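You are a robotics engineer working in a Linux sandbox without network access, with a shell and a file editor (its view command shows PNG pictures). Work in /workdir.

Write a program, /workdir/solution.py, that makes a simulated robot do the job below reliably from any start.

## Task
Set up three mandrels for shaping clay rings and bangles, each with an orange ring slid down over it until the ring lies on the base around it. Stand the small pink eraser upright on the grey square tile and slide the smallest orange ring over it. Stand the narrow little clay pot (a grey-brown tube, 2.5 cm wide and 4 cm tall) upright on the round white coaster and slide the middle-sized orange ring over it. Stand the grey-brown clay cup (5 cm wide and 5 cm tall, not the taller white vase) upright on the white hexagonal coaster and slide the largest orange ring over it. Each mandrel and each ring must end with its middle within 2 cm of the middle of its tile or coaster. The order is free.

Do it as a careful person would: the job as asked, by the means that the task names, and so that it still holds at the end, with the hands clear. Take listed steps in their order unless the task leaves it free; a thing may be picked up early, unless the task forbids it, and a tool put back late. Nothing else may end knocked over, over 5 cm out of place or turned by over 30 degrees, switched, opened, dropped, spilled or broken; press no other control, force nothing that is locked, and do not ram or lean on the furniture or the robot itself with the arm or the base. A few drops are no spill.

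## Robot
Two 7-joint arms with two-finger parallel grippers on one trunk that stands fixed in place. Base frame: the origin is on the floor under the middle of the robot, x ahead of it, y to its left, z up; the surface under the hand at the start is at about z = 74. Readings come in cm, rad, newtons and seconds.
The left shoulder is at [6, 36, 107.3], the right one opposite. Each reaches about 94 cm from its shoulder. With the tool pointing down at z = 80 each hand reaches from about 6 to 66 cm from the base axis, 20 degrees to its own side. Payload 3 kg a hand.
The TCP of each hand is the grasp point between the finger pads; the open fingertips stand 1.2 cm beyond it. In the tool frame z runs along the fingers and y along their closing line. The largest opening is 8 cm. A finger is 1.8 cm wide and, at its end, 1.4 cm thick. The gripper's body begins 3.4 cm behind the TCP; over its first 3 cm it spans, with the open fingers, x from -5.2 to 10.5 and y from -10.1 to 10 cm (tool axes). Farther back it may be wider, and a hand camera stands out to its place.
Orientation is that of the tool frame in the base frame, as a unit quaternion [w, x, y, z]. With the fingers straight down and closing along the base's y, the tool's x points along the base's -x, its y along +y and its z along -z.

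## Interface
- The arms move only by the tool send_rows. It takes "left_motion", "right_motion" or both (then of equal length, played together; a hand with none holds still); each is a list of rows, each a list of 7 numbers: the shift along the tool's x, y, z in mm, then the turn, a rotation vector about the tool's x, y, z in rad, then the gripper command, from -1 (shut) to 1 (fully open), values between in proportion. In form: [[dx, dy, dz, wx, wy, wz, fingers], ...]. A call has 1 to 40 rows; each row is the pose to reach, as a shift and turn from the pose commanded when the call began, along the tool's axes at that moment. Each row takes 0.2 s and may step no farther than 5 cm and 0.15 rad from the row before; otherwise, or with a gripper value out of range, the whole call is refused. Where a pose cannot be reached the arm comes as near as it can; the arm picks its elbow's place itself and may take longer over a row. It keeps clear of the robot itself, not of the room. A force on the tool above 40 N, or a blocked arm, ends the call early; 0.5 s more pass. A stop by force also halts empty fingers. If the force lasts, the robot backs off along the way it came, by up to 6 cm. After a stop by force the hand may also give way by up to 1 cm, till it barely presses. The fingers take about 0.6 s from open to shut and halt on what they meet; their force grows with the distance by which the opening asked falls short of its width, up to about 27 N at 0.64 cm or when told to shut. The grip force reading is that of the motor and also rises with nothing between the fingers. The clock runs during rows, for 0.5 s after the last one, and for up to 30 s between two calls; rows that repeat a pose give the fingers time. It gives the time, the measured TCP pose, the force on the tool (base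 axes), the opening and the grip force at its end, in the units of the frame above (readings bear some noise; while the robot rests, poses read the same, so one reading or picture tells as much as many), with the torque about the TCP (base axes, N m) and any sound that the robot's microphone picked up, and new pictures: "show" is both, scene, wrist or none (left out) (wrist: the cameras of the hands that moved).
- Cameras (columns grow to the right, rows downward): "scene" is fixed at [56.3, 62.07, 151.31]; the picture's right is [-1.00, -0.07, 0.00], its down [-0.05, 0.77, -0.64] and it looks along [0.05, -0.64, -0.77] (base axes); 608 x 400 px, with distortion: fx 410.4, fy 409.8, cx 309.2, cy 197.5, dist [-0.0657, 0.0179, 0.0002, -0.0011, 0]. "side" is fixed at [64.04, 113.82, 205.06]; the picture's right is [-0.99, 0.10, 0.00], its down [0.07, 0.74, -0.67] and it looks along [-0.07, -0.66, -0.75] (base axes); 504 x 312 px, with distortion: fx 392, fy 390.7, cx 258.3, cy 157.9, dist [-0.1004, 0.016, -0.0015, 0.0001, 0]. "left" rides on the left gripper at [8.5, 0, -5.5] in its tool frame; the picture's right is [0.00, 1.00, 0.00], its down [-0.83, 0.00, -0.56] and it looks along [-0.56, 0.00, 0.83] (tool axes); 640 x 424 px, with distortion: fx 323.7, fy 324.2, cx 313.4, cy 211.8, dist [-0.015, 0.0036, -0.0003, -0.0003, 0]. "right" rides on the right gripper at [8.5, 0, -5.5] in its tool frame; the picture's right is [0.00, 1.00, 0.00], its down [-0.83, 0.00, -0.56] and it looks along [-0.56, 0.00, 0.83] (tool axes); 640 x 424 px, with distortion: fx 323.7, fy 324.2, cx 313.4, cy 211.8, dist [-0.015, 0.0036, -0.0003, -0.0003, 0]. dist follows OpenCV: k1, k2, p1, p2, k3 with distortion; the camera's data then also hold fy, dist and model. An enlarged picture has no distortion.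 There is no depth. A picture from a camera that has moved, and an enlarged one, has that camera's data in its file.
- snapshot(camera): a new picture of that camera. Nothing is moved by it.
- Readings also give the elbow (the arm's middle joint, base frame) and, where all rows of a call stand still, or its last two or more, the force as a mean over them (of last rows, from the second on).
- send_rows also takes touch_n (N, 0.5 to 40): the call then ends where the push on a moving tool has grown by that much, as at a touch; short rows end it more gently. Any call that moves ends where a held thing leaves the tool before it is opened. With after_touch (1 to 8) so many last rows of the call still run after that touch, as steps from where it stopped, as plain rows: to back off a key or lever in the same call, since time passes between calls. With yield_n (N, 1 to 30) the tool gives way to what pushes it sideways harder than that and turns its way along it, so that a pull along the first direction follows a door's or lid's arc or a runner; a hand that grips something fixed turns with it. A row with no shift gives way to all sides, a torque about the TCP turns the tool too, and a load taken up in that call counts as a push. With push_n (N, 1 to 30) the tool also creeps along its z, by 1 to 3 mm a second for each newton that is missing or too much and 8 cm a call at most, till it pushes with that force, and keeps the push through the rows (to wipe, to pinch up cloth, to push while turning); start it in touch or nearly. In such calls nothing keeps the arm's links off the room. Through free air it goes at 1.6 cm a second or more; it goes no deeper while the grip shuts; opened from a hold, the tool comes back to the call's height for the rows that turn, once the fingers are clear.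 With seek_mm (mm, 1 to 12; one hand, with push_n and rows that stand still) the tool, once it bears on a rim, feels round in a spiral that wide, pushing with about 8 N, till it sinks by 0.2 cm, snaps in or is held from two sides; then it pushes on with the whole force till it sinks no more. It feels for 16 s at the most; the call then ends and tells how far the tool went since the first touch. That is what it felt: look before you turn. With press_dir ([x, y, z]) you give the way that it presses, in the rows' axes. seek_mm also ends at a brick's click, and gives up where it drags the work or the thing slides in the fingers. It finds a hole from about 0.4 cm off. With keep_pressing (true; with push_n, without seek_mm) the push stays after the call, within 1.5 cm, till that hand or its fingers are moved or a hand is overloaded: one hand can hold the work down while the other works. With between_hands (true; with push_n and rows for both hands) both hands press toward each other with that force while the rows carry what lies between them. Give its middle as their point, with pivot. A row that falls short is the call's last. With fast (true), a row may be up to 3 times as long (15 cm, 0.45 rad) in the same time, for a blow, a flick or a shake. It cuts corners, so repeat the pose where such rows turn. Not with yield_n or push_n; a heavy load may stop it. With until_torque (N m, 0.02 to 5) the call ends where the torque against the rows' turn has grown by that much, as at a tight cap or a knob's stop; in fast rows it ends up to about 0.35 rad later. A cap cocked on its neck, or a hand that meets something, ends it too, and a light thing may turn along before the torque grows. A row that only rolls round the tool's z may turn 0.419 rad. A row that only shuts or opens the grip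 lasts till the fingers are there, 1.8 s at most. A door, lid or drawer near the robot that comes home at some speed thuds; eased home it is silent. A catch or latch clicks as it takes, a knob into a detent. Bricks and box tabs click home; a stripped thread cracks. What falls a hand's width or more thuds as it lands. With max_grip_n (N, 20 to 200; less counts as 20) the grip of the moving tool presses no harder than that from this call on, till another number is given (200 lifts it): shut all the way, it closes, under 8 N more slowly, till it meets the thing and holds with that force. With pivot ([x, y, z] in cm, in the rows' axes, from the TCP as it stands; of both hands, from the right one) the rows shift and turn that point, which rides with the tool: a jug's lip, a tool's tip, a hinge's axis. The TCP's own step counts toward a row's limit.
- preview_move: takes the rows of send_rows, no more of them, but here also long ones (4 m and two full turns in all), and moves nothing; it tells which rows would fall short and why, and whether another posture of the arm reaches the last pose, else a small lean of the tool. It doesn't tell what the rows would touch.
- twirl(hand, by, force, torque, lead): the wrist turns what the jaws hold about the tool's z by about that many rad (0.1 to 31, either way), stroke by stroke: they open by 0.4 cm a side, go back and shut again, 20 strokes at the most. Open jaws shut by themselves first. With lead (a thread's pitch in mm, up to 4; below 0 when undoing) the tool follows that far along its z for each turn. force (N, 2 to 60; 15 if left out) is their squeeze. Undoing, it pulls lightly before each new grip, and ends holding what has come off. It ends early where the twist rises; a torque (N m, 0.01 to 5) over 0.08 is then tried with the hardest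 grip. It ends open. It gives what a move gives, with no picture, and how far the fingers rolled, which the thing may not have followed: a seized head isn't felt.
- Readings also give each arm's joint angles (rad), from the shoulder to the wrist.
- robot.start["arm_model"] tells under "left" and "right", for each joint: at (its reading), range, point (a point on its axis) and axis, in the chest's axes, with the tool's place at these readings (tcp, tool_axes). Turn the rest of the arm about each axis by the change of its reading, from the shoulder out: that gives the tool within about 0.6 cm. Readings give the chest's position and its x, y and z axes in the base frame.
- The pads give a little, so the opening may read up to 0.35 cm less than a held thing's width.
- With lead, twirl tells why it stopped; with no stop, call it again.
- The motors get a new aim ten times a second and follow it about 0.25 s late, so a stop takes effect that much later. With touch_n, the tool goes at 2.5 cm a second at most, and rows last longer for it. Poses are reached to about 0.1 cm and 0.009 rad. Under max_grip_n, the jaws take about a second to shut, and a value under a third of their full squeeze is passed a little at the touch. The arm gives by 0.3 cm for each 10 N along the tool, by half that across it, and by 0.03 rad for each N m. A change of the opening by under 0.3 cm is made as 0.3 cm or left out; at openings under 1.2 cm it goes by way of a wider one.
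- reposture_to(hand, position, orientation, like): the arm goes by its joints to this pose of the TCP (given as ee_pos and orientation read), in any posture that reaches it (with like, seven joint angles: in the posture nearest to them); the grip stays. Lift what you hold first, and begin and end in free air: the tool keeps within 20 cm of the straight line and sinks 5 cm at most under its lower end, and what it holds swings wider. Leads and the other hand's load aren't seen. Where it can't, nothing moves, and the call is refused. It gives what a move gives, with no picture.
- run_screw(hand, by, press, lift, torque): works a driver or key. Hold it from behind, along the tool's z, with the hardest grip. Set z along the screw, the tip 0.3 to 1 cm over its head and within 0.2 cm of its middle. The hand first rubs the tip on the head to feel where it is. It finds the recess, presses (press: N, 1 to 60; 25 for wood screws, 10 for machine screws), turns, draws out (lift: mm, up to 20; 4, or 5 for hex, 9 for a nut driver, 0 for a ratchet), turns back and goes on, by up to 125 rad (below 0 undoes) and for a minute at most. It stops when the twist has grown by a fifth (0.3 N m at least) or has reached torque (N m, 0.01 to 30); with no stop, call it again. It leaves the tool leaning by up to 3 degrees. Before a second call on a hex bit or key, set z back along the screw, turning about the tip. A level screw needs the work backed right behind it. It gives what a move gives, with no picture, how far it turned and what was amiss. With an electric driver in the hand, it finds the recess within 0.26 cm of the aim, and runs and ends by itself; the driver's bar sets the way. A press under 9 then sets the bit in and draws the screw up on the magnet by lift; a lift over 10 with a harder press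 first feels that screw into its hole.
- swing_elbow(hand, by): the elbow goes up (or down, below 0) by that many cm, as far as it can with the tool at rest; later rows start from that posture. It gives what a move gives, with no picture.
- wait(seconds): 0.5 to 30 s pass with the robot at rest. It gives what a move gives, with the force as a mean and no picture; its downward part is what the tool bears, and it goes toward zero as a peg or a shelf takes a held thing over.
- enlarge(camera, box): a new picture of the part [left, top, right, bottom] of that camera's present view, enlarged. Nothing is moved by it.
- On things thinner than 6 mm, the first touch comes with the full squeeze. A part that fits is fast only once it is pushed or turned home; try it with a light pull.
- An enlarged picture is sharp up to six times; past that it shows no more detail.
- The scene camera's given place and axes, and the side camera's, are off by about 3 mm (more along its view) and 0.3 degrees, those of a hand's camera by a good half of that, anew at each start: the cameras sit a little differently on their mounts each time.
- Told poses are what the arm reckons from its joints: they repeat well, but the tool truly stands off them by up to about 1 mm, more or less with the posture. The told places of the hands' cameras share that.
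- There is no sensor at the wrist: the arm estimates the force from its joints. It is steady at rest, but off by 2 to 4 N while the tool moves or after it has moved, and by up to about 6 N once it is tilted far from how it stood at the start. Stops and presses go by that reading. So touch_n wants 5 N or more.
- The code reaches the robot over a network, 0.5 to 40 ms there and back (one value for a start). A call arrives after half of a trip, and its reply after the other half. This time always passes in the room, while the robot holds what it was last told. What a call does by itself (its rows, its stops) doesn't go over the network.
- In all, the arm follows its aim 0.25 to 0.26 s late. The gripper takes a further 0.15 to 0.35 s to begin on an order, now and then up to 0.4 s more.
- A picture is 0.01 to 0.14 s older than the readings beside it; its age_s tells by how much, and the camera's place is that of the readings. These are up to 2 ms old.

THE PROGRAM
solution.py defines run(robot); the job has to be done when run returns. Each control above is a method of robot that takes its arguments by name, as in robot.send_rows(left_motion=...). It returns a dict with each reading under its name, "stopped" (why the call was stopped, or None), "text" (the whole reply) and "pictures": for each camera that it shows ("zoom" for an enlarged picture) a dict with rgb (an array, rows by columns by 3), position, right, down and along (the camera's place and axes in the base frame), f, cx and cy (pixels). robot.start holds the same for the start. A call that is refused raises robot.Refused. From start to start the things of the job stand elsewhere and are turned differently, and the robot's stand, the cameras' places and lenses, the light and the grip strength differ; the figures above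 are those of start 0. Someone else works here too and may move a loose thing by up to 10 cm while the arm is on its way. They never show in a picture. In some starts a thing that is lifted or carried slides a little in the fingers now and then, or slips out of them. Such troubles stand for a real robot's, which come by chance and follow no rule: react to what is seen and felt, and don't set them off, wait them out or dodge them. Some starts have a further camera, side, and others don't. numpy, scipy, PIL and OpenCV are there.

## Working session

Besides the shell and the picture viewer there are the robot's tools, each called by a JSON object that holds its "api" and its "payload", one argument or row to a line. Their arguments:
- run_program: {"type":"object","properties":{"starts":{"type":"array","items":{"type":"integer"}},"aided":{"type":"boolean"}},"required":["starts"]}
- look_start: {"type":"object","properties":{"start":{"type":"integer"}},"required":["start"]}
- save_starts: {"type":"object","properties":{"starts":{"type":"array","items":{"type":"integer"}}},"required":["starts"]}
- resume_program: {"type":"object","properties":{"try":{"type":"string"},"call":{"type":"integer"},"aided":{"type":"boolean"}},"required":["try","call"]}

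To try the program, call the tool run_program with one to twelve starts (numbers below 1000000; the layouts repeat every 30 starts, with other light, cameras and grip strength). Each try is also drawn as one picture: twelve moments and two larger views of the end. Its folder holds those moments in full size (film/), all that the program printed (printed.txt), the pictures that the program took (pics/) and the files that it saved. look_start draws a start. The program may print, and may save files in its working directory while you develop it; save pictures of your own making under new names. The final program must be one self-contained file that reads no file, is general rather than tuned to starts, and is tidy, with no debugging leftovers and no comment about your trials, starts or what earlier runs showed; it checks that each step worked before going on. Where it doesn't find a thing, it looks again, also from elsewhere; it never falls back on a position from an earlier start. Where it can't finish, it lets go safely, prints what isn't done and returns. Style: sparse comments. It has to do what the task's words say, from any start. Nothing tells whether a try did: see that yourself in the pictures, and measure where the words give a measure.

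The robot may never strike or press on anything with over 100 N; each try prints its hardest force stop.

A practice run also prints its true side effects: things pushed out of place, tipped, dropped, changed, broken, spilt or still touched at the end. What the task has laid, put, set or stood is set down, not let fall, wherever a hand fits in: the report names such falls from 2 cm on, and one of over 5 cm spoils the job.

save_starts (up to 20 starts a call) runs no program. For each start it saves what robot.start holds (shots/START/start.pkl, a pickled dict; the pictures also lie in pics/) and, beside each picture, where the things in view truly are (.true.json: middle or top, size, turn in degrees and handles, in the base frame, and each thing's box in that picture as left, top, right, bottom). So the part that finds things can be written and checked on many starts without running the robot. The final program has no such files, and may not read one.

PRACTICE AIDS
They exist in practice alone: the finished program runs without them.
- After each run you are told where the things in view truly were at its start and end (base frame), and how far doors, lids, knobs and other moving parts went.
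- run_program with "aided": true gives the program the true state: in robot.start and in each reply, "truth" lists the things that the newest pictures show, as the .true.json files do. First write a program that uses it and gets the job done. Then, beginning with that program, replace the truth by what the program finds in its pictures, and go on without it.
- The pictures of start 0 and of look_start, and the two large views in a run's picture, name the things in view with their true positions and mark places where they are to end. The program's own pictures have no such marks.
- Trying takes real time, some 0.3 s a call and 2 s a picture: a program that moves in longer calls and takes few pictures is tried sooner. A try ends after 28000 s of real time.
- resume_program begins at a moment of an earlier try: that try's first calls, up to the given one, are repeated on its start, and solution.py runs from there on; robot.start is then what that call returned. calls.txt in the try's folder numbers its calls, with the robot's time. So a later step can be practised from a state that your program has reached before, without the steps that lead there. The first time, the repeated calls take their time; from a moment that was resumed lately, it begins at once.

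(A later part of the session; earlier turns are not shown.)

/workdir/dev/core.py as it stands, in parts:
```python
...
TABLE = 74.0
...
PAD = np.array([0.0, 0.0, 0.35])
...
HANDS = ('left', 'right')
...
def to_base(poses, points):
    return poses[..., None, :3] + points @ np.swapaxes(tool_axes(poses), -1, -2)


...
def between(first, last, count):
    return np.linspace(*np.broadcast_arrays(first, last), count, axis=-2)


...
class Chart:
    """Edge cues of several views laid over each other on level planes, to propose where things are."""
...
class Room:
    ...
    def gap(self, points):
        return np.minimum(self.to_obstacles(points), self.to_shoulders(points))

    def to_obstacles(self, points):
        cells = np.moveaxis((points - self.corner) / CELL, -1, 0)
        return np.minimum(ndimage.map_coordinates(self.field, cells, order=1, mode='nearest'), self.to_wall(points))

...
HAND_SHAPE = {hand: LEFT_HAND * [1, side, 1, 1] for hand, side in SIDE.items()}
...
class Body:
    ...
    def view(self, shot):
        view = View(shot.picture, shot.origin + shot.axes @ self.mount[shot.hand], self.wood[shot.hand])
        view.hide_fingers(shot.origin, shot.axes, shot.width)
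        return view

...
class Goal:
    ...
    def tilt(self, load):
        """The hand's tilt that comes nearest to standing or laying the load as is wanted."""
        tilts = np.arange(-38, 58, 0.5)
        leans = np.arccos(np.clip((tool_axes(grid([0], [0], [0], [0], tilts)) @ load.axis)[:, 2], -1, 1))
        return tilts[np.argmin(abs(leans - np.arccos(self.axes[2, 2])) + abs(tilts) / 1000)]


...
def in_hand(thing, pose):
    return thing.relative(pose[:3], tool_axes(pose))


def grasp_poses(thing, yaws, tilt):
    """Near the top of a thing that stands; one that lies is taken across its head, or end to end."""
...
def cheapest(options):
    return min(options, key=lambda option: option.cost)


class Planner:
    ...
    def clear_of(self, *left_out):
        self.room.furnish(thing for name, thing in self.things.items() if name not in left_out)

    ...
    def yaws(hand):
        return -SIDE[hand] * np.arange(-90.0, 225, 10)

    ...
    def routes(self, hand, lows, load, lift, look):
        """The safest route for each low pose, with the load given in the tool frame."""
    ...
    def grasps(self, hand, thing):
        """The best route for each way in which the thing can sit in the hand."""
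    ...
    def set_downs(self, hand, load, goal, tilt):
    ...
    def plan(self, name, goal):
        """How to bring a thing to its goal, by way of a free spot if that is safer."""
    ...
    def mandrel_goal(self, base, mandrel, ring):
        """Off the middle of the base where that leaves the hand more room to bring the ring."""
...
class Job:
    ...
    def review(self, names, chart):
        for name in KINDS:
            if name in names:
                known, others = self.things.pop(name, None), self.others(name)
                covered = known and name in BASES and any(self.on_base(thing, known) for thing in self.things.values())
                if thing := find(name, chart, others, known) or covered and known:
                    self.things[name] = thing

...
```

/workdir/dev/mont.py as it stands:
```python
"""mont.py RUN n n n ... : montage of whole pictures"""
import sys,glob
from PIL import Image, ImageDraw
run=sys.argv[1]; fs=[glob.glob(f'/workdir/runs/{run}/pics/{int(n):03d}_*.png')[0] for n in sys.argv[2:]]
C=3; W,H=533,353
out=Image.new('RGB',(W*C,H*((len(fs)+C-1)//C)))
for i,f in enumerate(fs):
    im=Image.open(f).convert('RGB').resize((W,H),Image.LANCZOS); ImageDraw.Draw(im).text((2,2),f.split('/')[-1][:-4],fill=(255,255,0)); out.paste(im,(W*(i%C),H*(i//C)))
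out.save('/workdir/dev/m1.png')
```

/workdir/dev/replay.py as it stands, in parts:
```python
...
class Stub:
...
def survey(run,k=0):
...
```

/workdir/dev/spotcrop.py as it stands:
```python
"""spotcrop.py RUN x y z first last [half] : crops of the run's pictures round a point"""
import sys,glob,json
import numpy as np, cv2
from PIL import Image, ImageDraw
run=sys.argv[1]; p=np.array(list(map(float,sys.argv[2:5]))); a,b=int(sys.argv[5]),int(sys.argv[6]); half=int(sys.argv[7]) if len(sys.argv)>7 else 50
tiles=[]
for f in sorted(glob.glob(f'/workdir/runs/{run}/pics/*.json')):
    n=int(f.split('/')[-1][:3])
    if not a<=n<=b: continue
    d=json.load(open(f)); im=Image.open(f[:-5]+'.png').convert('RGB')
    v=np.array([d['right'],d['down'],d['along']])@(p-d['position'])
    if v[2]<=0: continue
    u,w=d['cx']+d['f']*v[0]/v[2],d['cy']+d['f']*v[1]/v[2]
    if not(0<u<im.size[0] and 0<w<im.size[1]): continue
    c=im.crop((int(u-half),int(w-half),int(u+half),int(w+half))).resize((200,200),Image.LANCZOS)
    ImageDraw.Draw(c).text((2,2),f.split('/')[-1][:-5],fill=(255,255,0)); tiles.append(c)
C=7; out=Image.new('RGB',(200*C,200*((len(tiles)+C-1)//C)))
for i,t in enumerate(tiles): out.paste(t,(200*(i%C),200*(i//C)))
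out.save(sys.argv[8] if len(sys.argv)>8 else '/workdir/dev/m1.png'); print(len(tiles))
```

```bash
cd /workdir && cat dev/src/d_arm.py; ls dev dev/*.sh
```

```text
# The left hand as spheres (x, y, z, radius) in the tool frame; the right one is its mirror image.
LEFT_HAND = np.vstack([
    grid((-1.3, 0, 1.3), np.linspace(-9.6, 9.6, 15), [-3.9], [0.5]),
    grid([0], np.linspace(-7.9, 7.9, 11), (-5.6, -7.3, -8.8), [2.2]),
    grid((-1, 1), (-1, 1), [-9.8], [2.2]),
    grid((-4.7, -3.5), (-1, 1), (-4.8, -6.3, -7.8), [0.5]),
    [(x, y, z, 0.5) for x, z in ((9.5, -5.3), (10.2, -6.5), (9, -7.4), (8.1, -6.1)) for y in (-0.8, 0.8)],
    [(x, 0, z, 0.5) for x, z in ((3.6, -9), (5, -8.3), (6.5, -7.5))],
    [(3.9 * np.cos(angle), 3.9 * np.sin(angle), -11.5, 0.5) for angle in np.radians(range(0, 360, 24))],
    grid((-1.3, 1.3), (4.5, 6.6), [-13], [2.2]),
    [(0, y, z, 0.5) for y, z in ((-5, -11.9), (-6.5, -11.9), (-8, -11.9), (-9.5, -11.1), (-9.7, -9.6))],
    grid([0], [0], (-14, -17, -20, -23, -26), [4.4]),
])
HAND_SHAPE = {hand: LEFT_HAND * [1, side, 1, 1] for hand, side in SIDE.items()}
WRIST_RADIUS = 6.0


def fingers(width, load=None):
    outline = ((0.3, 0.9), (1.1, 0.9), (0.3, 0.2), (1.1, 0.2), (1.3, -0.5), (1.8, -1.3), (2.3, -2.1), (2.3, -3.0))
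    points = [[x, side * (width / 2 + y), z] for x in (-0.6, 0.6) for side in (-1, 1) for y, z in outline]
    if load:
        for level in (0.3, load.kind.height - 0.3):
            points.extend(load.circle(load.kind.radius - 0.3, level, 10))
    return np.column_stack([points, np.full(len(points), 0.3)])


def upright_tilt(axis):
    """The hand's tilt at which an axis given in the tool frame points straight up."""
    return np.degrees(np.arctan2(axis[..., 0], -axis[..., 2]))


class Arm:
    """Predicts the joints along hand paths, by the least joint motion as the controller does."""

    def __init__(self, model, origin, axes):
        self.zero, self.limits = np.array(model['at']), np.array(model['range'])
        self.pivots = origin + np.array(model['point']) @ axes
        self.hinges = unit(np.array(model['axis']) @ axes)
        self.tcp = origin + np.array(model['tcp']) @ axes
        self.tool = (np.array(model['tool_axes']) @ axes).T

    def forward(self, joints):
        turn, shift, pivots, hinges = np.tile(np.eye(3), (len(joints), 1, 1)), 0.0, [], []
        for pivot, hinge, angle in zip(self.pivots, self.hinges, (joints - self.zero).T):
            pivots.append(turn @ pivot + shift)
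            hinges.append(turn @ hinge)
            turn = turn @ Rotation.from_rotvec(angle[:, None] * hinge).as_matrix()
            shift = pivots[-1] - turn @ pivot
        return turn @ self.tcp + shift, turn @ self.tool, np.stack(pivots, 1), np.stack(hinges, 1)

    def facing(self, spots):
        """Joints and poses with the elbow on top, the fingers down and the arm turned toward each spot."""
        offsets = spots[:, :2] - self.pivots[0, :2]
        joints = np.outer(np.arctan2(offsets[:, 1], offsets[:, 0]), [-1, 0, 0, 0, 0, 0, -1]) + [0, -0.1, 0, 2.1, 0, np.pi - 2, 0]
        return joints, np.pad(self.forward(joints)[0], ((0, 0), (0, 2)))

    def reach(self, paths):
        """Strain and wrist places along paths that are approached in that posture."""
        joints, poses = self.facing(paths[:, 0])
        strain, wrists = self.follow(joints, np.concatenate([between(poses, paths[:, 0], 16), paths], 1))
        return strain[:, 16:], wrists[:, 16:]

    def step(self, joints, places, axes, freedom):
        place, tool, pivots, hinges = self.forward(joints)
        error = np.hstack([(places - place) / 30, np.cross(tool, axes, axis=1).sum(2) / 2])
        motion = np.concatenate([np.cross(hinges, place[:, None] - pivots) / 30, hinges], 2) * np.array(freedom)[:, None]
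        change = motion @ np.linalg.solve(np.swapaxes(motion, 1, 2) @ motion + 1e-3 * np.eye(6), error[..., None])
        return joints + np.clip(change[..., 0], -0.5, 0.5)

    def untwisted(self, joints):
        """Joints with the upper arm turned back as far as a straight joint move keeps the hand in its place."""
        place, axes = self.forward(joints[None])[:2]
        best = joints
        for _ in range(12):
            turned = self.step(best + joints[2] / 12 * np.array([[1, 0, -1, 0, 0, 0, 0]]), place, axes, [1, 1, 0, 1, 1, 1, 1])
            if np.linalg.norm(self.forward((joints + turned) / 2)[0] - place) > 0.5 or abs(turned[0, 4]) > max(abs(best[4]), 1.2):
                break
            best = turned[0]
        return best

    def unwinding(self, joints, place):
        """Joints that lift the hand to a place with a stiff wrist, and then lead to the plain posture."""
        lifted = joints[None]
        for _ in range(40):
            elbow = lifted[0, 3] < self.limits[3, 1] - 0.15
            lifted = self.step(lifted, place, self.forward(lifted)[1], [1, 1, 0, elbow, 0, 0, 0])
        return np.vstack([between(joints, lifted[0], 3)[1:], between(lifted[0], self.facing(place[None])[0][0], 4)[1:]])

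    def follow(self, joints, paths, twist=0.3):
        """Strain, and the places of wrist and lower forearm, at each pose of each path."""
        track = [joints + np.zeros((len(paths), 1))]
        for poses in np.swapaxes(paths, 0, 1):
            track.append(self.step(track[-1], poses[:, :3], tool_axes(poses), [1, 1, twist, 1, 1, 1, 1]))
        joints = np.stack(track[1:], 1)
        place, _, pivots, _ = (part.reshape(paths.shape[:2] + part.shape[1:]) for part in self.forward(joints.reshape(-1, 7)))
        slack = np.minimum(joints - self.limits[:, 0], self.limits[:, 1] - joints)
        slack[..., 3] = np.minimum(slack[..., 3], (joints[..., 3] - 0.6) / 1.5)
        slack[..., 4] = (slack[..., 4] - 0.5) / 2
        miss = np.linalg.norm(place - paths[..., :3], axis=-1)
        strain = 20 * np.exp(np.minimum(-slack / 0.1, 4)).sum(-1) + 20 * np.maximum(miss - 2, 0)
        return strain, pivots[:, :, 4:5] + np.array([[0], [0.25]]) * (pivots[:, :, 3:4] - pivots[:, :, 4:5])


@dataclass
class Shot:
    hand: str
    picture: dict
    origin: np.ndarray
    axes: np.ndarray
    width: float


class Body:
    """The robot's arms, grippers and hand cameras."""

    def __init__(self, robot):
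        self.robot, self.state = robot, dict(robot.start)
        chest = np.array(self.state['chest position']), np.array(self.state['chest axes'])
        self.arms = {hand: Arm(self.state['arm_model'][hand], *chest) for hand in HANDS}
        self.yaw = dict.fromkeys(HANDS, 0.0)
        self.asked = dict.fromkeys(HANDS, 8.0)
        self.stuck = set()
        self.wood = dict.fromkeys(HANDS, np.zeros(3))
        self.mount = {hand: (self.state['pictures'][hand]['position'] - self.tool(hand)[0]) @ self.tool(hand)[1] for hand in HANDS}

    def tool(self, hand):
        turn = Rotation.from_quat(np.roll(self.state[hand + '_orientation'], -1))
        return np.array(self.state[hand + '_ee_pos']), turn.as_matrix()

    def pose(self, hand):
        origin, axes = self.tool(hand)
        yaw = np.degrees(np.arctan2(-axes[0, 1], axes[1, 1]))
        return np.array([*origin, self.yaw[hand] + (yaw - self.yaw[hand] + 180) % 360 - 180, upright_tilt(axes[2])])

    def joints(self, hand):
        return np.array(self.state[hand + '_joint angles'])

    def width(self, hand):
        return self.state[hand + '_width']

    def rows(self, hand, poses):
        origin, axes = self.tool(hand)
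        turns = Rotation.from_matrix(axes.T @ tool_axes(poses)).as_rotvec()
        return np.column_stack([(poses[:, :3] - origin) @ axes * 10, turns, np.full(len(poses), self.asked[hand] / 4 - 1)]).tolist()

    def send(self, paths, **guard):
        try:
            reply = self.robot.send_rows(**{hand + '_motion': self.rows(hand, poses) for hand, poses in paths.items()}, **guard)
        except self.robot.Refused as refusal:
            raise Trouble(f'a move was refused: {refusal}') from refusal
        self.state.update(reply)
        for hand, poses in paths.items():
            self.yaw[hand] = poses[np.linalg.norm(tool_axes(poses) - self.tool(hand)[1], axis=(1, 2)).argmin(), 3]
        return reply['stopped']

    def move(self, paths, speed=3.5, free=False, **guard):
        """Follows a list of poses with each hand named, resting at sharp corners. False if it is stopped."""
        paths = {hand: np.vstack([self.pose(hand), path]) for hand, path in paths.items()}
        steps = np.array([np.diff(path, axis=0) for path in paths.values()])
        lengths = np.linalg.norm(steps[..., :3], axis=-1)
        times = np.maximum(lengths / speed, np.linalg.norm(steps[..., 3:], axis=-1) / 7).max(0) + 1e-3
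        bends = (unit(steps[:, 1:, :3]) * unit(steps[:, :-1, :3])).sum(-1)
        rests = np.append(1.5 * ((bends < 0.6) & (lengths[:, :-1] > 0.8)).any(0), 1.0) + 1e-3
        clock = np.append(0, np.column_stack([times, rests]).cumsum())
        ticks = np.linspace(0, clock[-1], int(clock[-1]) + 2)[1:]
        for part in np.array_split(ticks, len(ticks) // (7 if free else 25) + 1):
            rows = {hand: np.column_stack([np.interp(part, clock, np.repeat(values, 2)[1:]) for values in path.T])
                    for hand, path in paths.items()}
            if self.send(rows, **guard):
                return False
            for hand, poses in rows.items():
                if np.linalg.norm(self.pose(hand)[:3] - poses[-1, :3]) > 0.8:
                    self.stuck.add(hand)
                    raise Trouble(f'the {hand} arm fell short')
                if free and abs(self.joints(hand)[2]) > 0.4:
                    self.reposture(hand, self.arms[hand].untwisted(self.joints(hand)), *self.tool(hand))
        return True

    def reposture(self, hand, joints, origin, axes):
        orientation = np.roll(Rotation.from_matrix(axes).as_quat(), 1)
        with contextlib.suppress(self.robot.Refused):
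            self.state.update(self.robot.reposture_to(hand=hand, position=origin.tolist(), orientation=orientation.tolist(), like=joints.tolist()))

    def unwind(self, hand, place):
        track = self.arms[hand].unwinding(self.joints(hand), place)
        for joints, origin, axes in zip(track, *self.arms[hand].forward(track)[:2]):
            self.reposture(hand, joints, origin, axes)
        self.yaw[hand] = 0.0
        self.stuck.discard(hand)

    def grip(self, hand, width):
        self.asked[hand] = width
        for _ in range(3):
            if not self.send({hand: np.tile(self.pose(hand), (3, 1))}):
                return

    def settle(self):
        """Gives emptied jaws the time to shut, so that their opening tells whether they hold anything."""
        self.state.update(self.robot.wait(seconds=0.5))

    def shoot(self, hand, picture=None):
        return Shot(hand, picture or self.robot.snapshot(camera=hand)['pictures'][hand], *self.tool(hand), self.width(hand))

    def view(self, shot):
        view = View(shot.picture, shot.origin + shot.axes @ self.mount[shot.hand], self.wood[shot.hand])
        view.hide_fingers(shot.origin, shot.axes, shot.width)
        return view

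    def calibrate(self, shots):
        """Learns a camera's colour cast and true place from pictures of the bench made with open jaws."""
        last, images = shots[-1], np.array([shot.picture['rgb'] for shot in shots])
        self.wood[last.hand] = np.median(np.log(images[:, :300:5, ::5] + 10.0) @ TINT, (0, 1, 2))
        mean = View({**last.picture, 'rgb': images.mean(0).astype(np.uint8)}, last.origin + last.axes @ self.mount[last.hand], 0)
        self.mount[last.hand] += pad_shift(mean, last.origin, last.axes, last.width) @ last.axes
dev/simall.sh
dev/simsome.sh
dev/st.sh

dev:
D0.pkl
D12.pkl
D13.pkl
D16.pkl
D25.pkl
D26.pkl
D29.pkl
D4.pkl
D5.pkl
D7.pkl
D8.pkl
D9.pkl
__pycache__
base.py
build.py
cache
core.py
crop.py
ed.py
edge.py
ends.py
final_037.py
final_041.py
final_045.py
harness.py
ik_test.py
inject.py
lg.py
m1.png
m2.png
m3.png
ml.py
mont.py
mv.py
off.py
probe_flap.py
probe_grip.py
probe_hand.py
probe_survey.py
probe_swing.py
replay.py
show.py
sim.py
sim2.py
simall.sh
simsome.sh
spotcrop.py
src
st.sh
st1.py
st2.py
stress.py
summ.py
summ.txt
summ2.py
t2.py
t3.py
t_1019.py
t_1019b.py
t_alt.py
t_awk.py
t_base.py
t_base2.py
t_cal.py
t_cal2.py
t_cand.py
t_cand2.py
t_cart.py
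t_ch.py
t_ch2.py
t_ch3.py
t_depth.py
t_edge.py
t_edge2.py
t_edge3.py
t_edge4.py
t_edge5.py
t_edge6.py
t_edge7.py
t_find.py
t_find2.py
t_fing.py
t_fit.py
t_flap.py
t_fp.py
t_fp2.py
t_fp3.py
t_g.py
t_hand.py
t_ik.py
t_j.py
t_lie.py
t_loc.py
t_loc2.py
t_loc3.py
t_looks.py
t_ly2.py
t_ly3.py
t_ly4.py
t_ly5.py
t_ly6.py
t_ly7.py
t_lying.py
t_margin.py
t_mem.py
t_mem2.py
t_ph.py
t_plan.py
t_prof.py
t_prof2.py
t_review.py
t_room.py
t_room2.py
t_same.py
t_self.py
t_self2.py
t_tile.py
t_tile2.py
t_tileclose.py
t_tilefalse.py
t_tileprof.py
t_tri.py
t_true.py
t_v.py
truth.py
vis.py
wrapper.py
```

```bash
cd /workdir && python3 dev/mont.py 045_start1042 286 299 318 329 347 349 353 358 360 366 380 385
```

```text
(no output)
```

View /workdir/dev/m1.png

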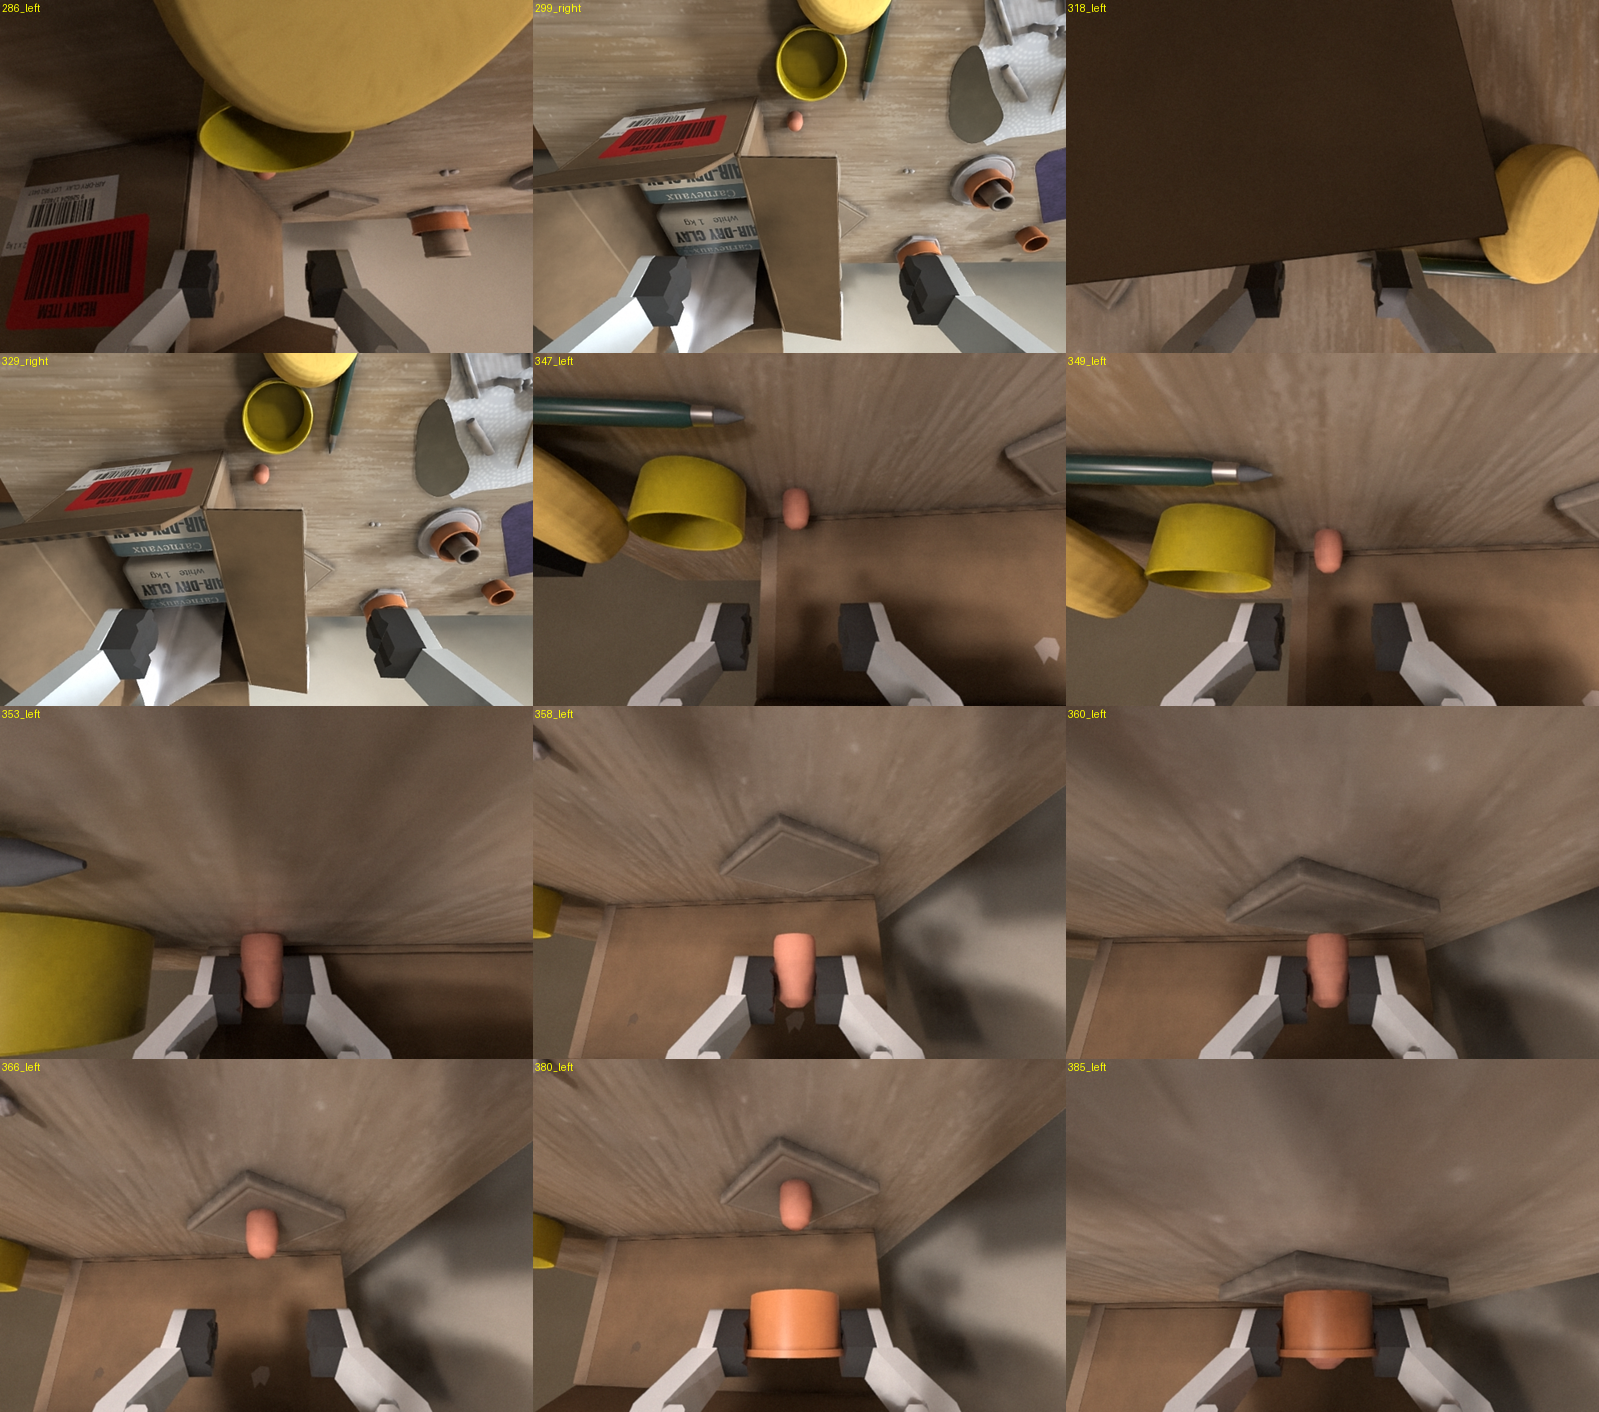

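```bash
cd /workdir && cat > dev/t_1042.py <<'EOF'
from replay import *
np.set_printoptions(precision=1,suppress=True,linewidth=160)
run=sys.argv[1]; ns=list(map(int,sys.argv[2].split(','))); spot=np.array(list(map(float,sys.argv[3].split(','))))
J,chart,shots=survey(run)
views=[J.body.view(shots[n]) for n in ns]
J.review(['eraser'],Chart(views,spot,15)); t=J.things['eraser']; print('eraser',t.centre,t.upright)
P=J.planner
pickle.dump((J.things,P.room,J.fixtures,J.body.mount),open(f'/tmp/{run}.pkl','wb'))
goal=P.mandrel_goal('tile','eraser','small')
for hand in HANDS:
    for g in sorted(P.grasps(hand,t),key=lambda r:r.cost):
        P.clear_of('eraser')
        eyes=to_base(g.poses[2:],J.body.mount[hand][None])[:,0]
        sight=P.room.to_obstacles(between(t.centre,eyes,30)).min(-1)
        load=in_hand(t,g.poses[0]); sd=cheapest(P.set_downs(hand,load,goal,goal.tilt(load)))
        print(hand,g.poses[0],'cost %.1f'%g.cost,'sight',sight,'setdown %.1f'%sd.cost)
p=P.plan('eraser',goal); print(p.cost,p.grasp,p.goal)
EOF
python3 dev/t_1042.py 045_start1042 60,62,65 54.8,-15; cat runs/045_start1046/calls.txt | awk '{printf "%s:%s:%s  ", $1,$2,$4} NR%8==0{print ""}' | sed 's/send_rows/sr/g; s/snapshot/SN/g; s/reposture_to/RP/g' | sed -n 5,14p; ls runs/045_start1046/pics | grep png | sed -n 20,45p | tr '\n' ' '
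```

```text
eraser [ 49.5 -23.7  75.2] True
left [ 49.5 -23.5  75.8  90.   34. ] cost 124.3 sight [0. 0.] setdown 57.2
left [ 49.3 -23.6  75.8 -10.  -34. ] cost 130.0 sight [0.  0.1] setdown 4.8
left [ 49.4 -23.6  75.9 -10.  -30. ] cost 183.9 sight [0.  0.1] setdown 5.7
left [ 49.4 -23.6  75.9 -10.  -24. ] cost 798.3 sight [0.  0.1] setdown 9.5
left [  49.4  -23.6   75.9 -190.    24. ] cost 831.5 sight [0. 0.] setdown 68.0
left [ 49.5 -23.7  75.9 -80.    0. ] cost 1583.7 sight [2.2 2.3] setdown 334.8
left [ 49.4 -23.7  75.9   0.  -17. ] cost 1774.9 sight [0.  0.2] setdown 37.3
left [ 49.5 -23.6  75.9 -10.   -9. ] cost 2472.7 sight [0.1 0.4] setdown 42.7
left [  49.5  -23.7   75.9 -180.    12. ] cost 2997.2 sight [0.1 0. ] setdown 104.1
right [ 49.5 -23.5  75.8 100.   34. ] cost 117.9 sight [0. 0.] setdown 55.4
right [ 49.5 -23.5  75.9 100.   24. ] cost 885.7 sight [0. 0.] setdown 65.8
right [ 49.5 -23.5  75.8 -80.  -34. ] cost 1187.4 sight [2.1 2.2] setdown 216.7
right [ 49.5 -23.5  75.9 -80.  -30. ] cost 1323.9 sight [2.1 2.2] setdown 157.1
right [ 49.4 -23.6  75.9 -10.  -24. ] cost 1666.9 sight [0.  0.1] setdown 79.8
right [ 49.5 -23.7  75.9 -80.    0. ] cost 1717.8 sight [2.2 2.2] setdown 335.4
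right [ 49.4 -23.7  75.9   0.  -17. ] cost 2057.9 sight [0.  0.2] setdown 77.4
right [ 49.5 -23.6  75.9 -10.   -9. ] cost 3025.3 sight [0.1 0.4] setdown 69.8
right [ 49.5 -23.7  75.9 180.   12. ] cost 3596.1 sight [0.2 0. ] setdown 95.6
131.59647347435228 Route(hand='right', poses=array([[ 49.5, -23.5,  75.8, 100. ,  34. ],
       [ 49.5, -23.5,  76.3, 100. ,  34. ],
       [ 48.5, -18. ,  78.3, 100. ,  34. ],
       [ 48.5, -18. ,  82.8, 100. ,  34. ]]), cost=np.float64(117.93971306021122)) Goal(base=None, mandrel=None, spot=array([49.3, -9. ]), axes=array([[1., 0., 0.],
       [0., 1., 0.],
       [0., 0., 1.]]))
33:24.4:SN  34:26.1:sr  35:27.9:sr  36:29.6:sr  37:31.2:sr  38:33.0:sr  39:64.9:sr  40:66.6:sr  
41:68.3:sr  42:70.0:sr  43:70.0:SN  44:72.3:sr  45:72.3:SN  46:73.6:wait  47:74.9:sr  48:76.7:sr  
49:78.2:sr  50:79.7:sr  51:79.7:SN  52:81.7:sr  53:81.7:SN  54:83.4:sr  55:84.7:sr  56:84.7:SN  
57:90.3:sr  58:91.8:sr  59:91.8:SN  60:93.9:sr  61:93.9:SN  62:98.6:sr  63:99.7:sr  64:99.7:SN  
65:101.5:sr  66:103.6:sr  67:105.3:sr  68:106.8:sr  69:106.8:SN  70:109.3:sr  71:109.3:SN  72:110.3:sr  
73:112.0:sr  74:112.0:SN  75:113.7:sr  76:115.4:sr  77:115.4:SN  78:119.1:sr  79:120.6:sr  80:121.7:RP  
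81:123.0:sr  82:124.2:RP  83:124.2:SN  84:126.7:sr  85:126.7:SN  86:129.2:sr  87:130.8:sr  88:130.8:SN  
89:131.8:sr  90:133.8:sr  91:135.5:sr  92:136.8:sr  93:136.8:SN  94:139.3:sr  95:139.3:SN  96:140.3:sr  
97:143.3:sr  98:143.3:SN  99:144.5:sr  100:146.4:sr  101:146.4:SN  102:150.2:sr  103:151.5:sr  104:151.5:SN  
105:153.9:sr  106:153.9:SN  107:157.7:sr  108:158.8:sr  109:158.8:SN  110:160.2:sr  111:162.4:sr  112:163.9:sr  
032_right.png 036_left.png 037_right.png 050_left.png 052_left.png 059_left.png 061_left.png 065_left.png 069_left.png 071_left.png 075_left.png 081_left.png 083_left.png 087_left.png 090_left.png 097_left.png 100_left.png 103_left.png 109_left.png 111_left.png 115_left.png 118_left.png 122_left.png 124_left.png 127_left.png 132_left.png 
```

```bash
cd /workdir && cat dev/wrapper.py; cat dev/inject.py | head -80; ls runs | tail -20; ls runs/04[234]*; cat dev/build.py dev/ed.py
```

```text
import sys; sys.path.insert(0,'/workdir/dev')
import harness
def run(robot): harness.go(robot)
import numpy as np
def drops(counts,high=1.5):
    def patch(core,rec):
        rng=np.random.default_rng(rec.seed); left=dict(counts); deliver=core.Job.deliver
        def deliver2(J,goal):
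            n=J.load.name
            if not(goal and goal.base and left.get(n)): return deliver(J,goal)
            left[n]-=1; P=J.planner; h=J.hand; a=J.body.pose(h)[:2]; b=goal.point(J.things)[:2]; up=core.upright_tilt(J.load.axis); best=None
            for k in range(40):
                u=rng.uniform(); spot=a*u+b*(1-u)+rng.normal(0,2+k/5,2)
                if not J.edge-36<spot[0]<J.edge-8: continue
                tilts=[t for t in (up+48,up-48,up+60,up-60) if -42<t<60] if n in core.MANDRELS else [up+rng.uniform(-15,15)]
                if not tilts: tilts=[0.]
                t=tilts[rng.integers(len(tilts))]; g=core.Goal(spot=spot); P.clear_of(); lows,_=P.low_poses(J.load,g,P.yaws(h),t)
                r=core.cheapest(P.routes(h,core.shifted(lows,high*core.UP),J.load,1.,3.))
                if r.cost<9: break
            rec.say('INJECT',n,spot.round(1),round(t-up))
            J.travel(h,r.poses[::-1]); J.go({h:r.poses[2::-1]},1.5); J.body.grip(h,8.); J.go({h:r.poses[1:]},1.5); J.body.grip(h,0.); J.aimed=None
            raise core.Trouble('injected',J.body.pose(h))
        core.Job.deliver=deliver2
    return patch
041_start1017
041_start1018
041_start1019
041_start1020
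041_start1021
041_start1022
041_start1023
043_start1019
045_start1038
045_start1039
045_start1040
045_start1041
045_start1042
045_start1043
045_start1044
045_start1045
045_start1046
045_start1047
045_start1048
045_start1049
calls.txt
film
film.png
log.pkl
log.txt
moves.pkl
pics
printed.txt
solution.py
import glob,os
_t='\n\n'.join(open(f).read().strip('\n')+'\n' for f in sorted(glob.glob('/workdir/dev/src/*.py')))
if not os.path.exists('/workdir/dev/core.py') or open('/workdir/dev/core.py').read()!=_t:
    _f=f'/workdir/dev/core.{os.getpid()}.tmp'; open(_f,'w').write(_t); os.replace(_f,'/workdir/dev/core.py')
def sub(f,a,b,n=1):
    f={'a':'a_head','b':'b_view','bb':'bb_find','c':'c_room','d':'d_arm','e':'e_plan','f':'f_job'}[f]; f=f'/workdir/dev/src/{f}.py'
    s=open(f).read(); assert a in s,(f,a); open(f,'w').write(s.replace(a,b) if n==0 else s.replace(a,b,n))
```

```bash
cd /workdir && python3 dev/t_1042.py 045_start1046 59,61,65 39.5,-7.9; python3 dev/mont.py 045_start1046 50 52 59 61 65 69 71 75 81
```

```text
eraser [ 42.6 -13.2  75.2] True
left [ 42.6 -13.   75.8 -90.  -34. ] cost 68.7 sight [3.2 3.2] setdown 3.0
left [ 42.6 -13.   75.8  90.   34. ] cost 89.5 sight [0. 0.] setdown 2.1
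left [ 42.6 -13.   75.9 -80.  -30. ] cost 230.9 sight [3.2 3.2] setdown 1.8
left [ 42.6 -13.   75.9  90.   24. ] cost 886.2 sight [0. 0.] setdown 1.2
left [ 42.6 -13.   75.9 -90.  -24. ] cost 901.6 sight [3.2 3.2] setdown 1.1
left [ 42.6 -13.2  75.9 -80.    0. ] cost 1612.1 sight [3.2 3.2] setdown 0.1
left [ 42.6 -13.2  75.9 -90.   12. ] cost 3697.5 sight [3.2 1.6] setdown 0.3
left [ 42.6 -13.2  75.9  20.   -9. ] cost 3787.8 sight [1.4 1.5] setdown 0.2
left [ 42.6 -13.2  75.9  40.  -17. ] cost 3876.7 sight [0. 0.] setdown 0.6
right [ 42.6 -13.   75.8 100.   34. ] cost 87.5 sight [0. 0.] setdown 1.9
right [ 42.6 -13.   75.9 100.   24. ] cost 878.9 sight [0. 0.] setdown 1.0
right [ 42.6 -13.   75.8 -80.  -34. ] cost 1159.0 sight [3.2 3.2] setdown 4.0
right [ 42.6 -13.   75.9 -80.  -30. ] cost 1316.0 sight [3.2 3.2] setdown 2.4
right [ 42.6 -13.   75.9 -80.  -24. ] cost 1991.3 sight [3.2 3.2] setdown 1.9
right [ 42.6 -13.2  75.9 -70.    0. ] cost 2351.2 sight [3.2 3.2] setdown 1.0
right [ 42.7 -13.2  75.9 180.   -9. ] cost 3849.2 sight [1.9 0. ] setdown 1.6
right [ 42.6 -13.3  75.9  90.  -17. ] cost 3850.7 sight [0. 0.] setdown 1.8
right [ 42.7 -13.2  75.9 -20.   12. ] cost 3863.0 sight [2.5 0. ] setdown 0.4
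71.74179258922752 Route(hand='left', poses=array([[ 42.6, -13. ,  75.8, -90. , -34. ],
       [ 42.6, -13. ,  76.3, -90. , -34. ],
       [ 42.6,  -7.5,  78.3, -90. , -34. ],
       [ 42.6,  -7.5,  82.8, -90. , -34. ]]), cost=np.float64(68.70969142254171)) Goal(base='tile', mandrel=None, spot=array([0., 0.]), axes=array([[1., 0., 0.],
       [0., 1., 0.],
       [0., 0., 1.]]))
```

View /workdir/dev/m1.png

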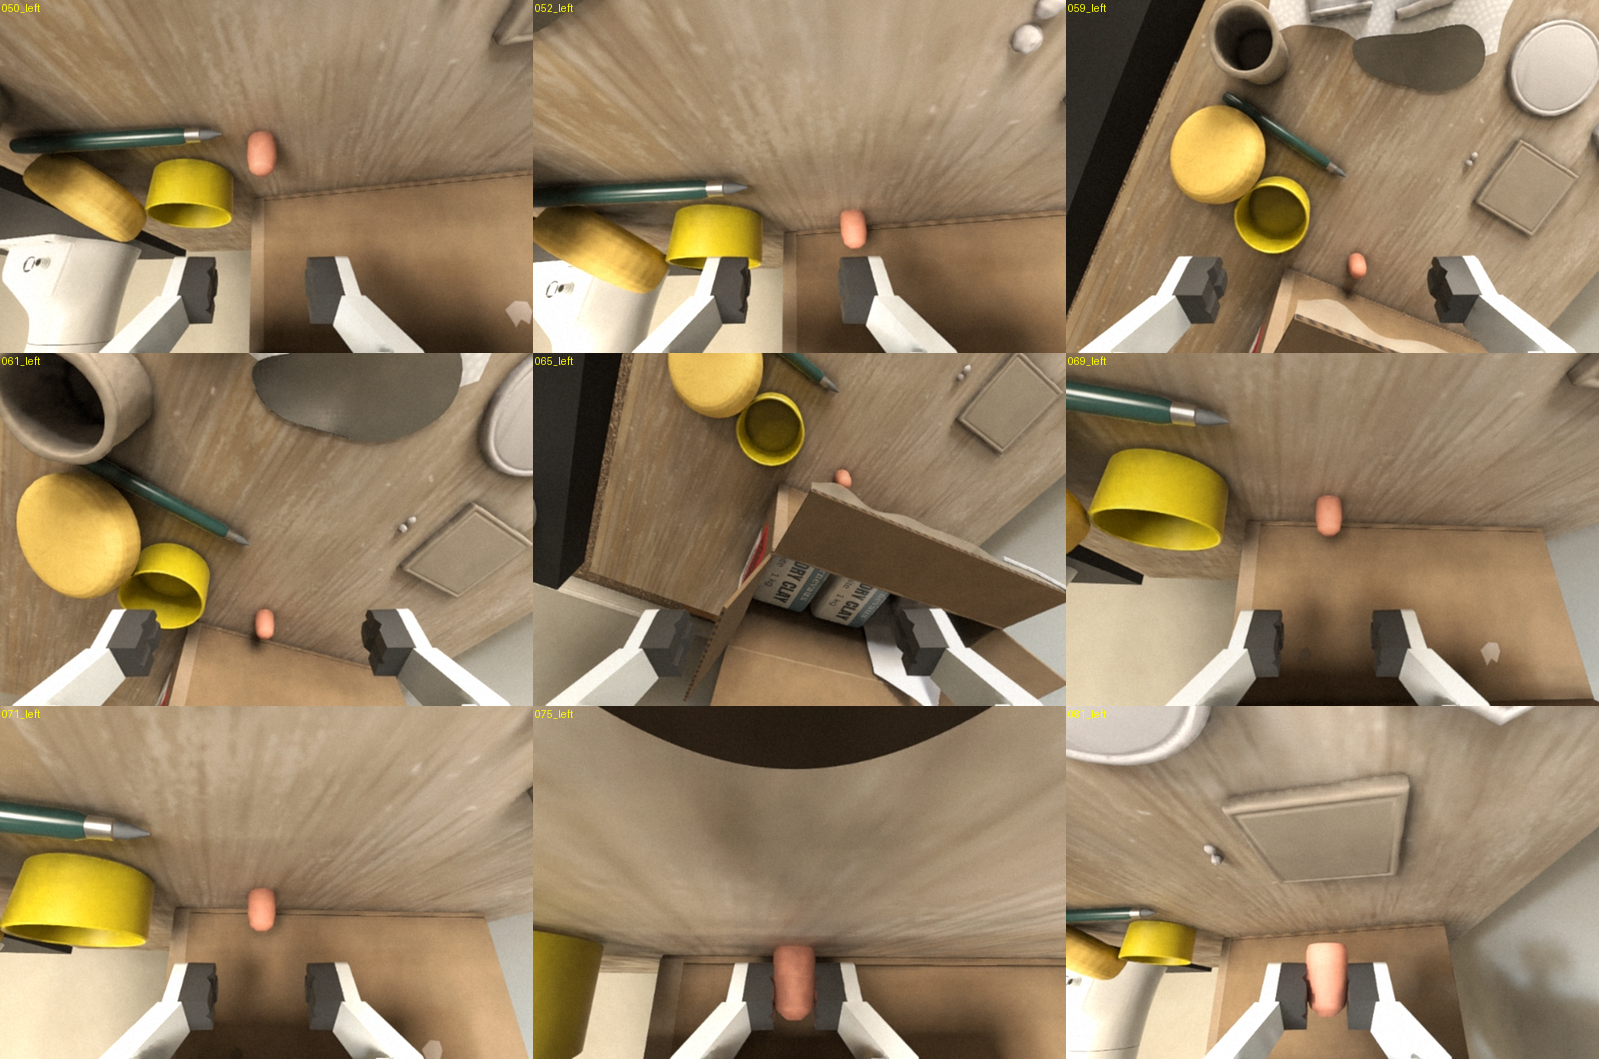

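```bash
cd /workdir && cat runs/0*/printed.txt | grep -i "Trying again" | sed 's/[0-9.]\+/N/g' | sort | uniq -c | sort -rn | head -20; cat > dev/t_reach.py <<'EOF'
from replay import *
import core
np.set_printoptions(precision=2,suppress=True,linewidth=160)
for run in ('045_start1042','045_start1046'):
    things,room,fix,mount=pickle.load(open(f'/tmp/{run}.pkl','rb'))
    s=int(run.split('start')[-1]); start=pickle.load(open(f'/workdir/shots/{s}/start.pkl','rb')); J=Job(Stub(start))
    P=Planner(room,J.body,things,[]); t=things['eraser']; c=fix[0]; m,ax,h=c.slabs[0]
    print(run,'from wall',((t.centre-m)@ax)-h, 'carton',m,np.degrees(np.arctan2(ax[1,0],ax[0,0])))
    P.clear_of('eraser')
    for pad,tilt in (([0,0,.35],-34),([-.45,0,.7],-34),([-.5,0,.8],-34),([-.5,0,.8],-35),([-.45,0,.85],-35.5),([-.45,0,.85],-36),([-.4,0,.9],-36)):
        core.PAD[:]=pad
        lows=grasp_poses(t,P.yaws('left'),tilt); rs=P.routes('left',lows,in_hand(t,lows[0]),.5,6.5)
        r=cheapest([r for r in rs if abs(r.poses[0,3]+90)<25]); sp=HAND_SHAPE['left']; pts=to_base(r.poses[0],sp[:,:3])
        g=room.gap(pts)-sp[:,3]
        print(pad,tilt,r.poses[0],'cost %.1f'%r.cost,'gap %.2f'%g.min(),sp[g.argmin()],'table %.2f'%((pts[:,2]-sp[:,3]).min()-TABLE))
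EOF
python3 dev/t_reach.py
```

```text
     81 Trying again: injectedN
     42 Trying again: an arm fell shortN
     35 Trying again: the hand met something on its way downN
     19 Trying again: the hand was stopped on its wayN
     17 Trying again: the pink eraser is not where it wasN
      7 Trying again: the clay cup is not where it wasN
      5 Trying again: the hexagonal coaster is not where it wasN
      3 Trying again: the hexagonal coaster needs a closer lookN
      3 Trying again: the fingers missed the pink eraserN
      3 Trying again: the clay pot is not where it wasN
      2 Trying again: the smallest ring is not where it wasN
      2 Trying again: the left arm fell shortN
      2 Trying again: stopped in row N (left hand): the held thing left the tool; the commanded pose is now the measured oneN
      1 Trying again: the square tile is not where it wasN
      1 Trying again: the round coaster is not where it wasN
045_start1042 from wall [-21.51   3.33 -11.2 ] carton [ 59.95 -32.74  80.2 ] 6.018402027121316
[0, 0, 0.35] -34 [ 49.53 -23.45  75.84 -90.   -34.  ] cost 141.5 gap -0.54 [ 0.  -7.9 -5.6  2.2] table 0.42
[-0.45, 0, 0.7] -34 [  49.66  -22.9    75.88 -100.    -34.  ] cost 89.2 gap -0.58 [ -1.3   6.6 -13.    2.2] table 0.46
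[-0.5, 0, 0.8] -34 [  49.68  -22.8    75.93 -100.    -34.  ] cost 80.6 gap -0.48 [ -1.3   6.6 -13.    2.2] table 0.52
[-0.5, 0, 0.8] -35 [  49.68  -22.8    75.92 -100.    -35.  ] cost 79.1 gap -0.32 [ 0.  -9.6 -3.9  0.5] table 0.31
[-0.45, 0, 0.85] -35.5 [  49.68  -22.8    75.98 -100.    -35.5 ] cost 79.2 gap -0.27 [ 0.  -9.6 -3.9  0.5] table 0.28
[-0.45, 0, 0.85] -36 [  49.68  -22.8    75.97 -100.    -36.  ] cost 79.0 gap -0.27 [ 0.  -9.6 -3.9  0.5] table 0.18
[-0.4, 0, 0.9] -36 [  49.68  -22.81   76.04 -100.    -36.  ] cost 76.9 gap -0.21 [ 0.  -9.6 -3.9  0.5] table 0.25
045_start1046 from wall [-18.47   3.25 -11.2 ] carton [ 49.91 -22.59  80.2 ] 5.226460774945884
[0, 0, 0.35] -34 [ 42.65 -12.97  75.84 -90.   -34.  ] cost 68.7 gap -0.32 [ -3.81   0.81 -11.5    0.5 ] table 0.42
[-0.45, 0, 0.7] -34 [ 42.65 -12.4   75.88 -90.   -34.  ] cost 42.7 gap 0.04 [-4.7  1.  -7.8  0.5] table 0.46
[-0.5, 0, 0.8] -34 [ 42.65 -12.31  75.93 -90.   -34.  ] cost 41.2 gap 0.00 [-4.7  1.  -7.8  0.5] table 0.52
[-0.5, 0, 0.8] -35 [ 42.65 -12.3   75.92 -90.   -35.  ] cost 40.1 gap 0.06 [-4.7  1.  -7.8  0.5] table 0.31
[-0.45, 0, 0.85] -35.5 [ 42.65 -12.31  75.98 -90.   -35.5 ] cost 39.8 gap 0.02 [-4.7  1.  -7.8  0.5] table 0.28
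[-0.45, 0, 0.85] -36 [ 42.65 -12.31  75.97 -90.   -36.  ] cost 40.8 gap 0.05 [-4.7  1.  -7.8  0.5] table 0.18
[-0.4, 0, 0.9] -36 [ 42.65 -12.32  76.04 -90.   -36.  ] cost 40.5 gap -0.02 [-4.7  1.  -7.8  0.5] table 0.25
```

```bash
cd /workdir && ls runs/045_start1049/pics | grep png | tail -40 | tr '\n' ' '; python3 dev/spotcrop.py 045_start1049 57.2 -17.7 75.5 38 400 90
```

```text
113_left.png 117_left.png 123_left.png 125_left.png 128_left.png 134_left.png 136_left.png 140_left.png 143_left.png 156_right.png 158_right.png 161_right.png 167_right.png 169_right.png 172_right.png 176_right.png 188_left.png 190_left.png 194_left.png 199_left.png 201_left.png 205_left.png 208_left.png 213_left.png 215_left.png 219_left.png 226_left.png 228_left.png 232_left.png 235_left.png 238_left.png 240_left.png 245_left.png 250_left.png 252_left.png 255_left.png 259_left.png 262_left.png 265_left.png 267_left.png 29
```

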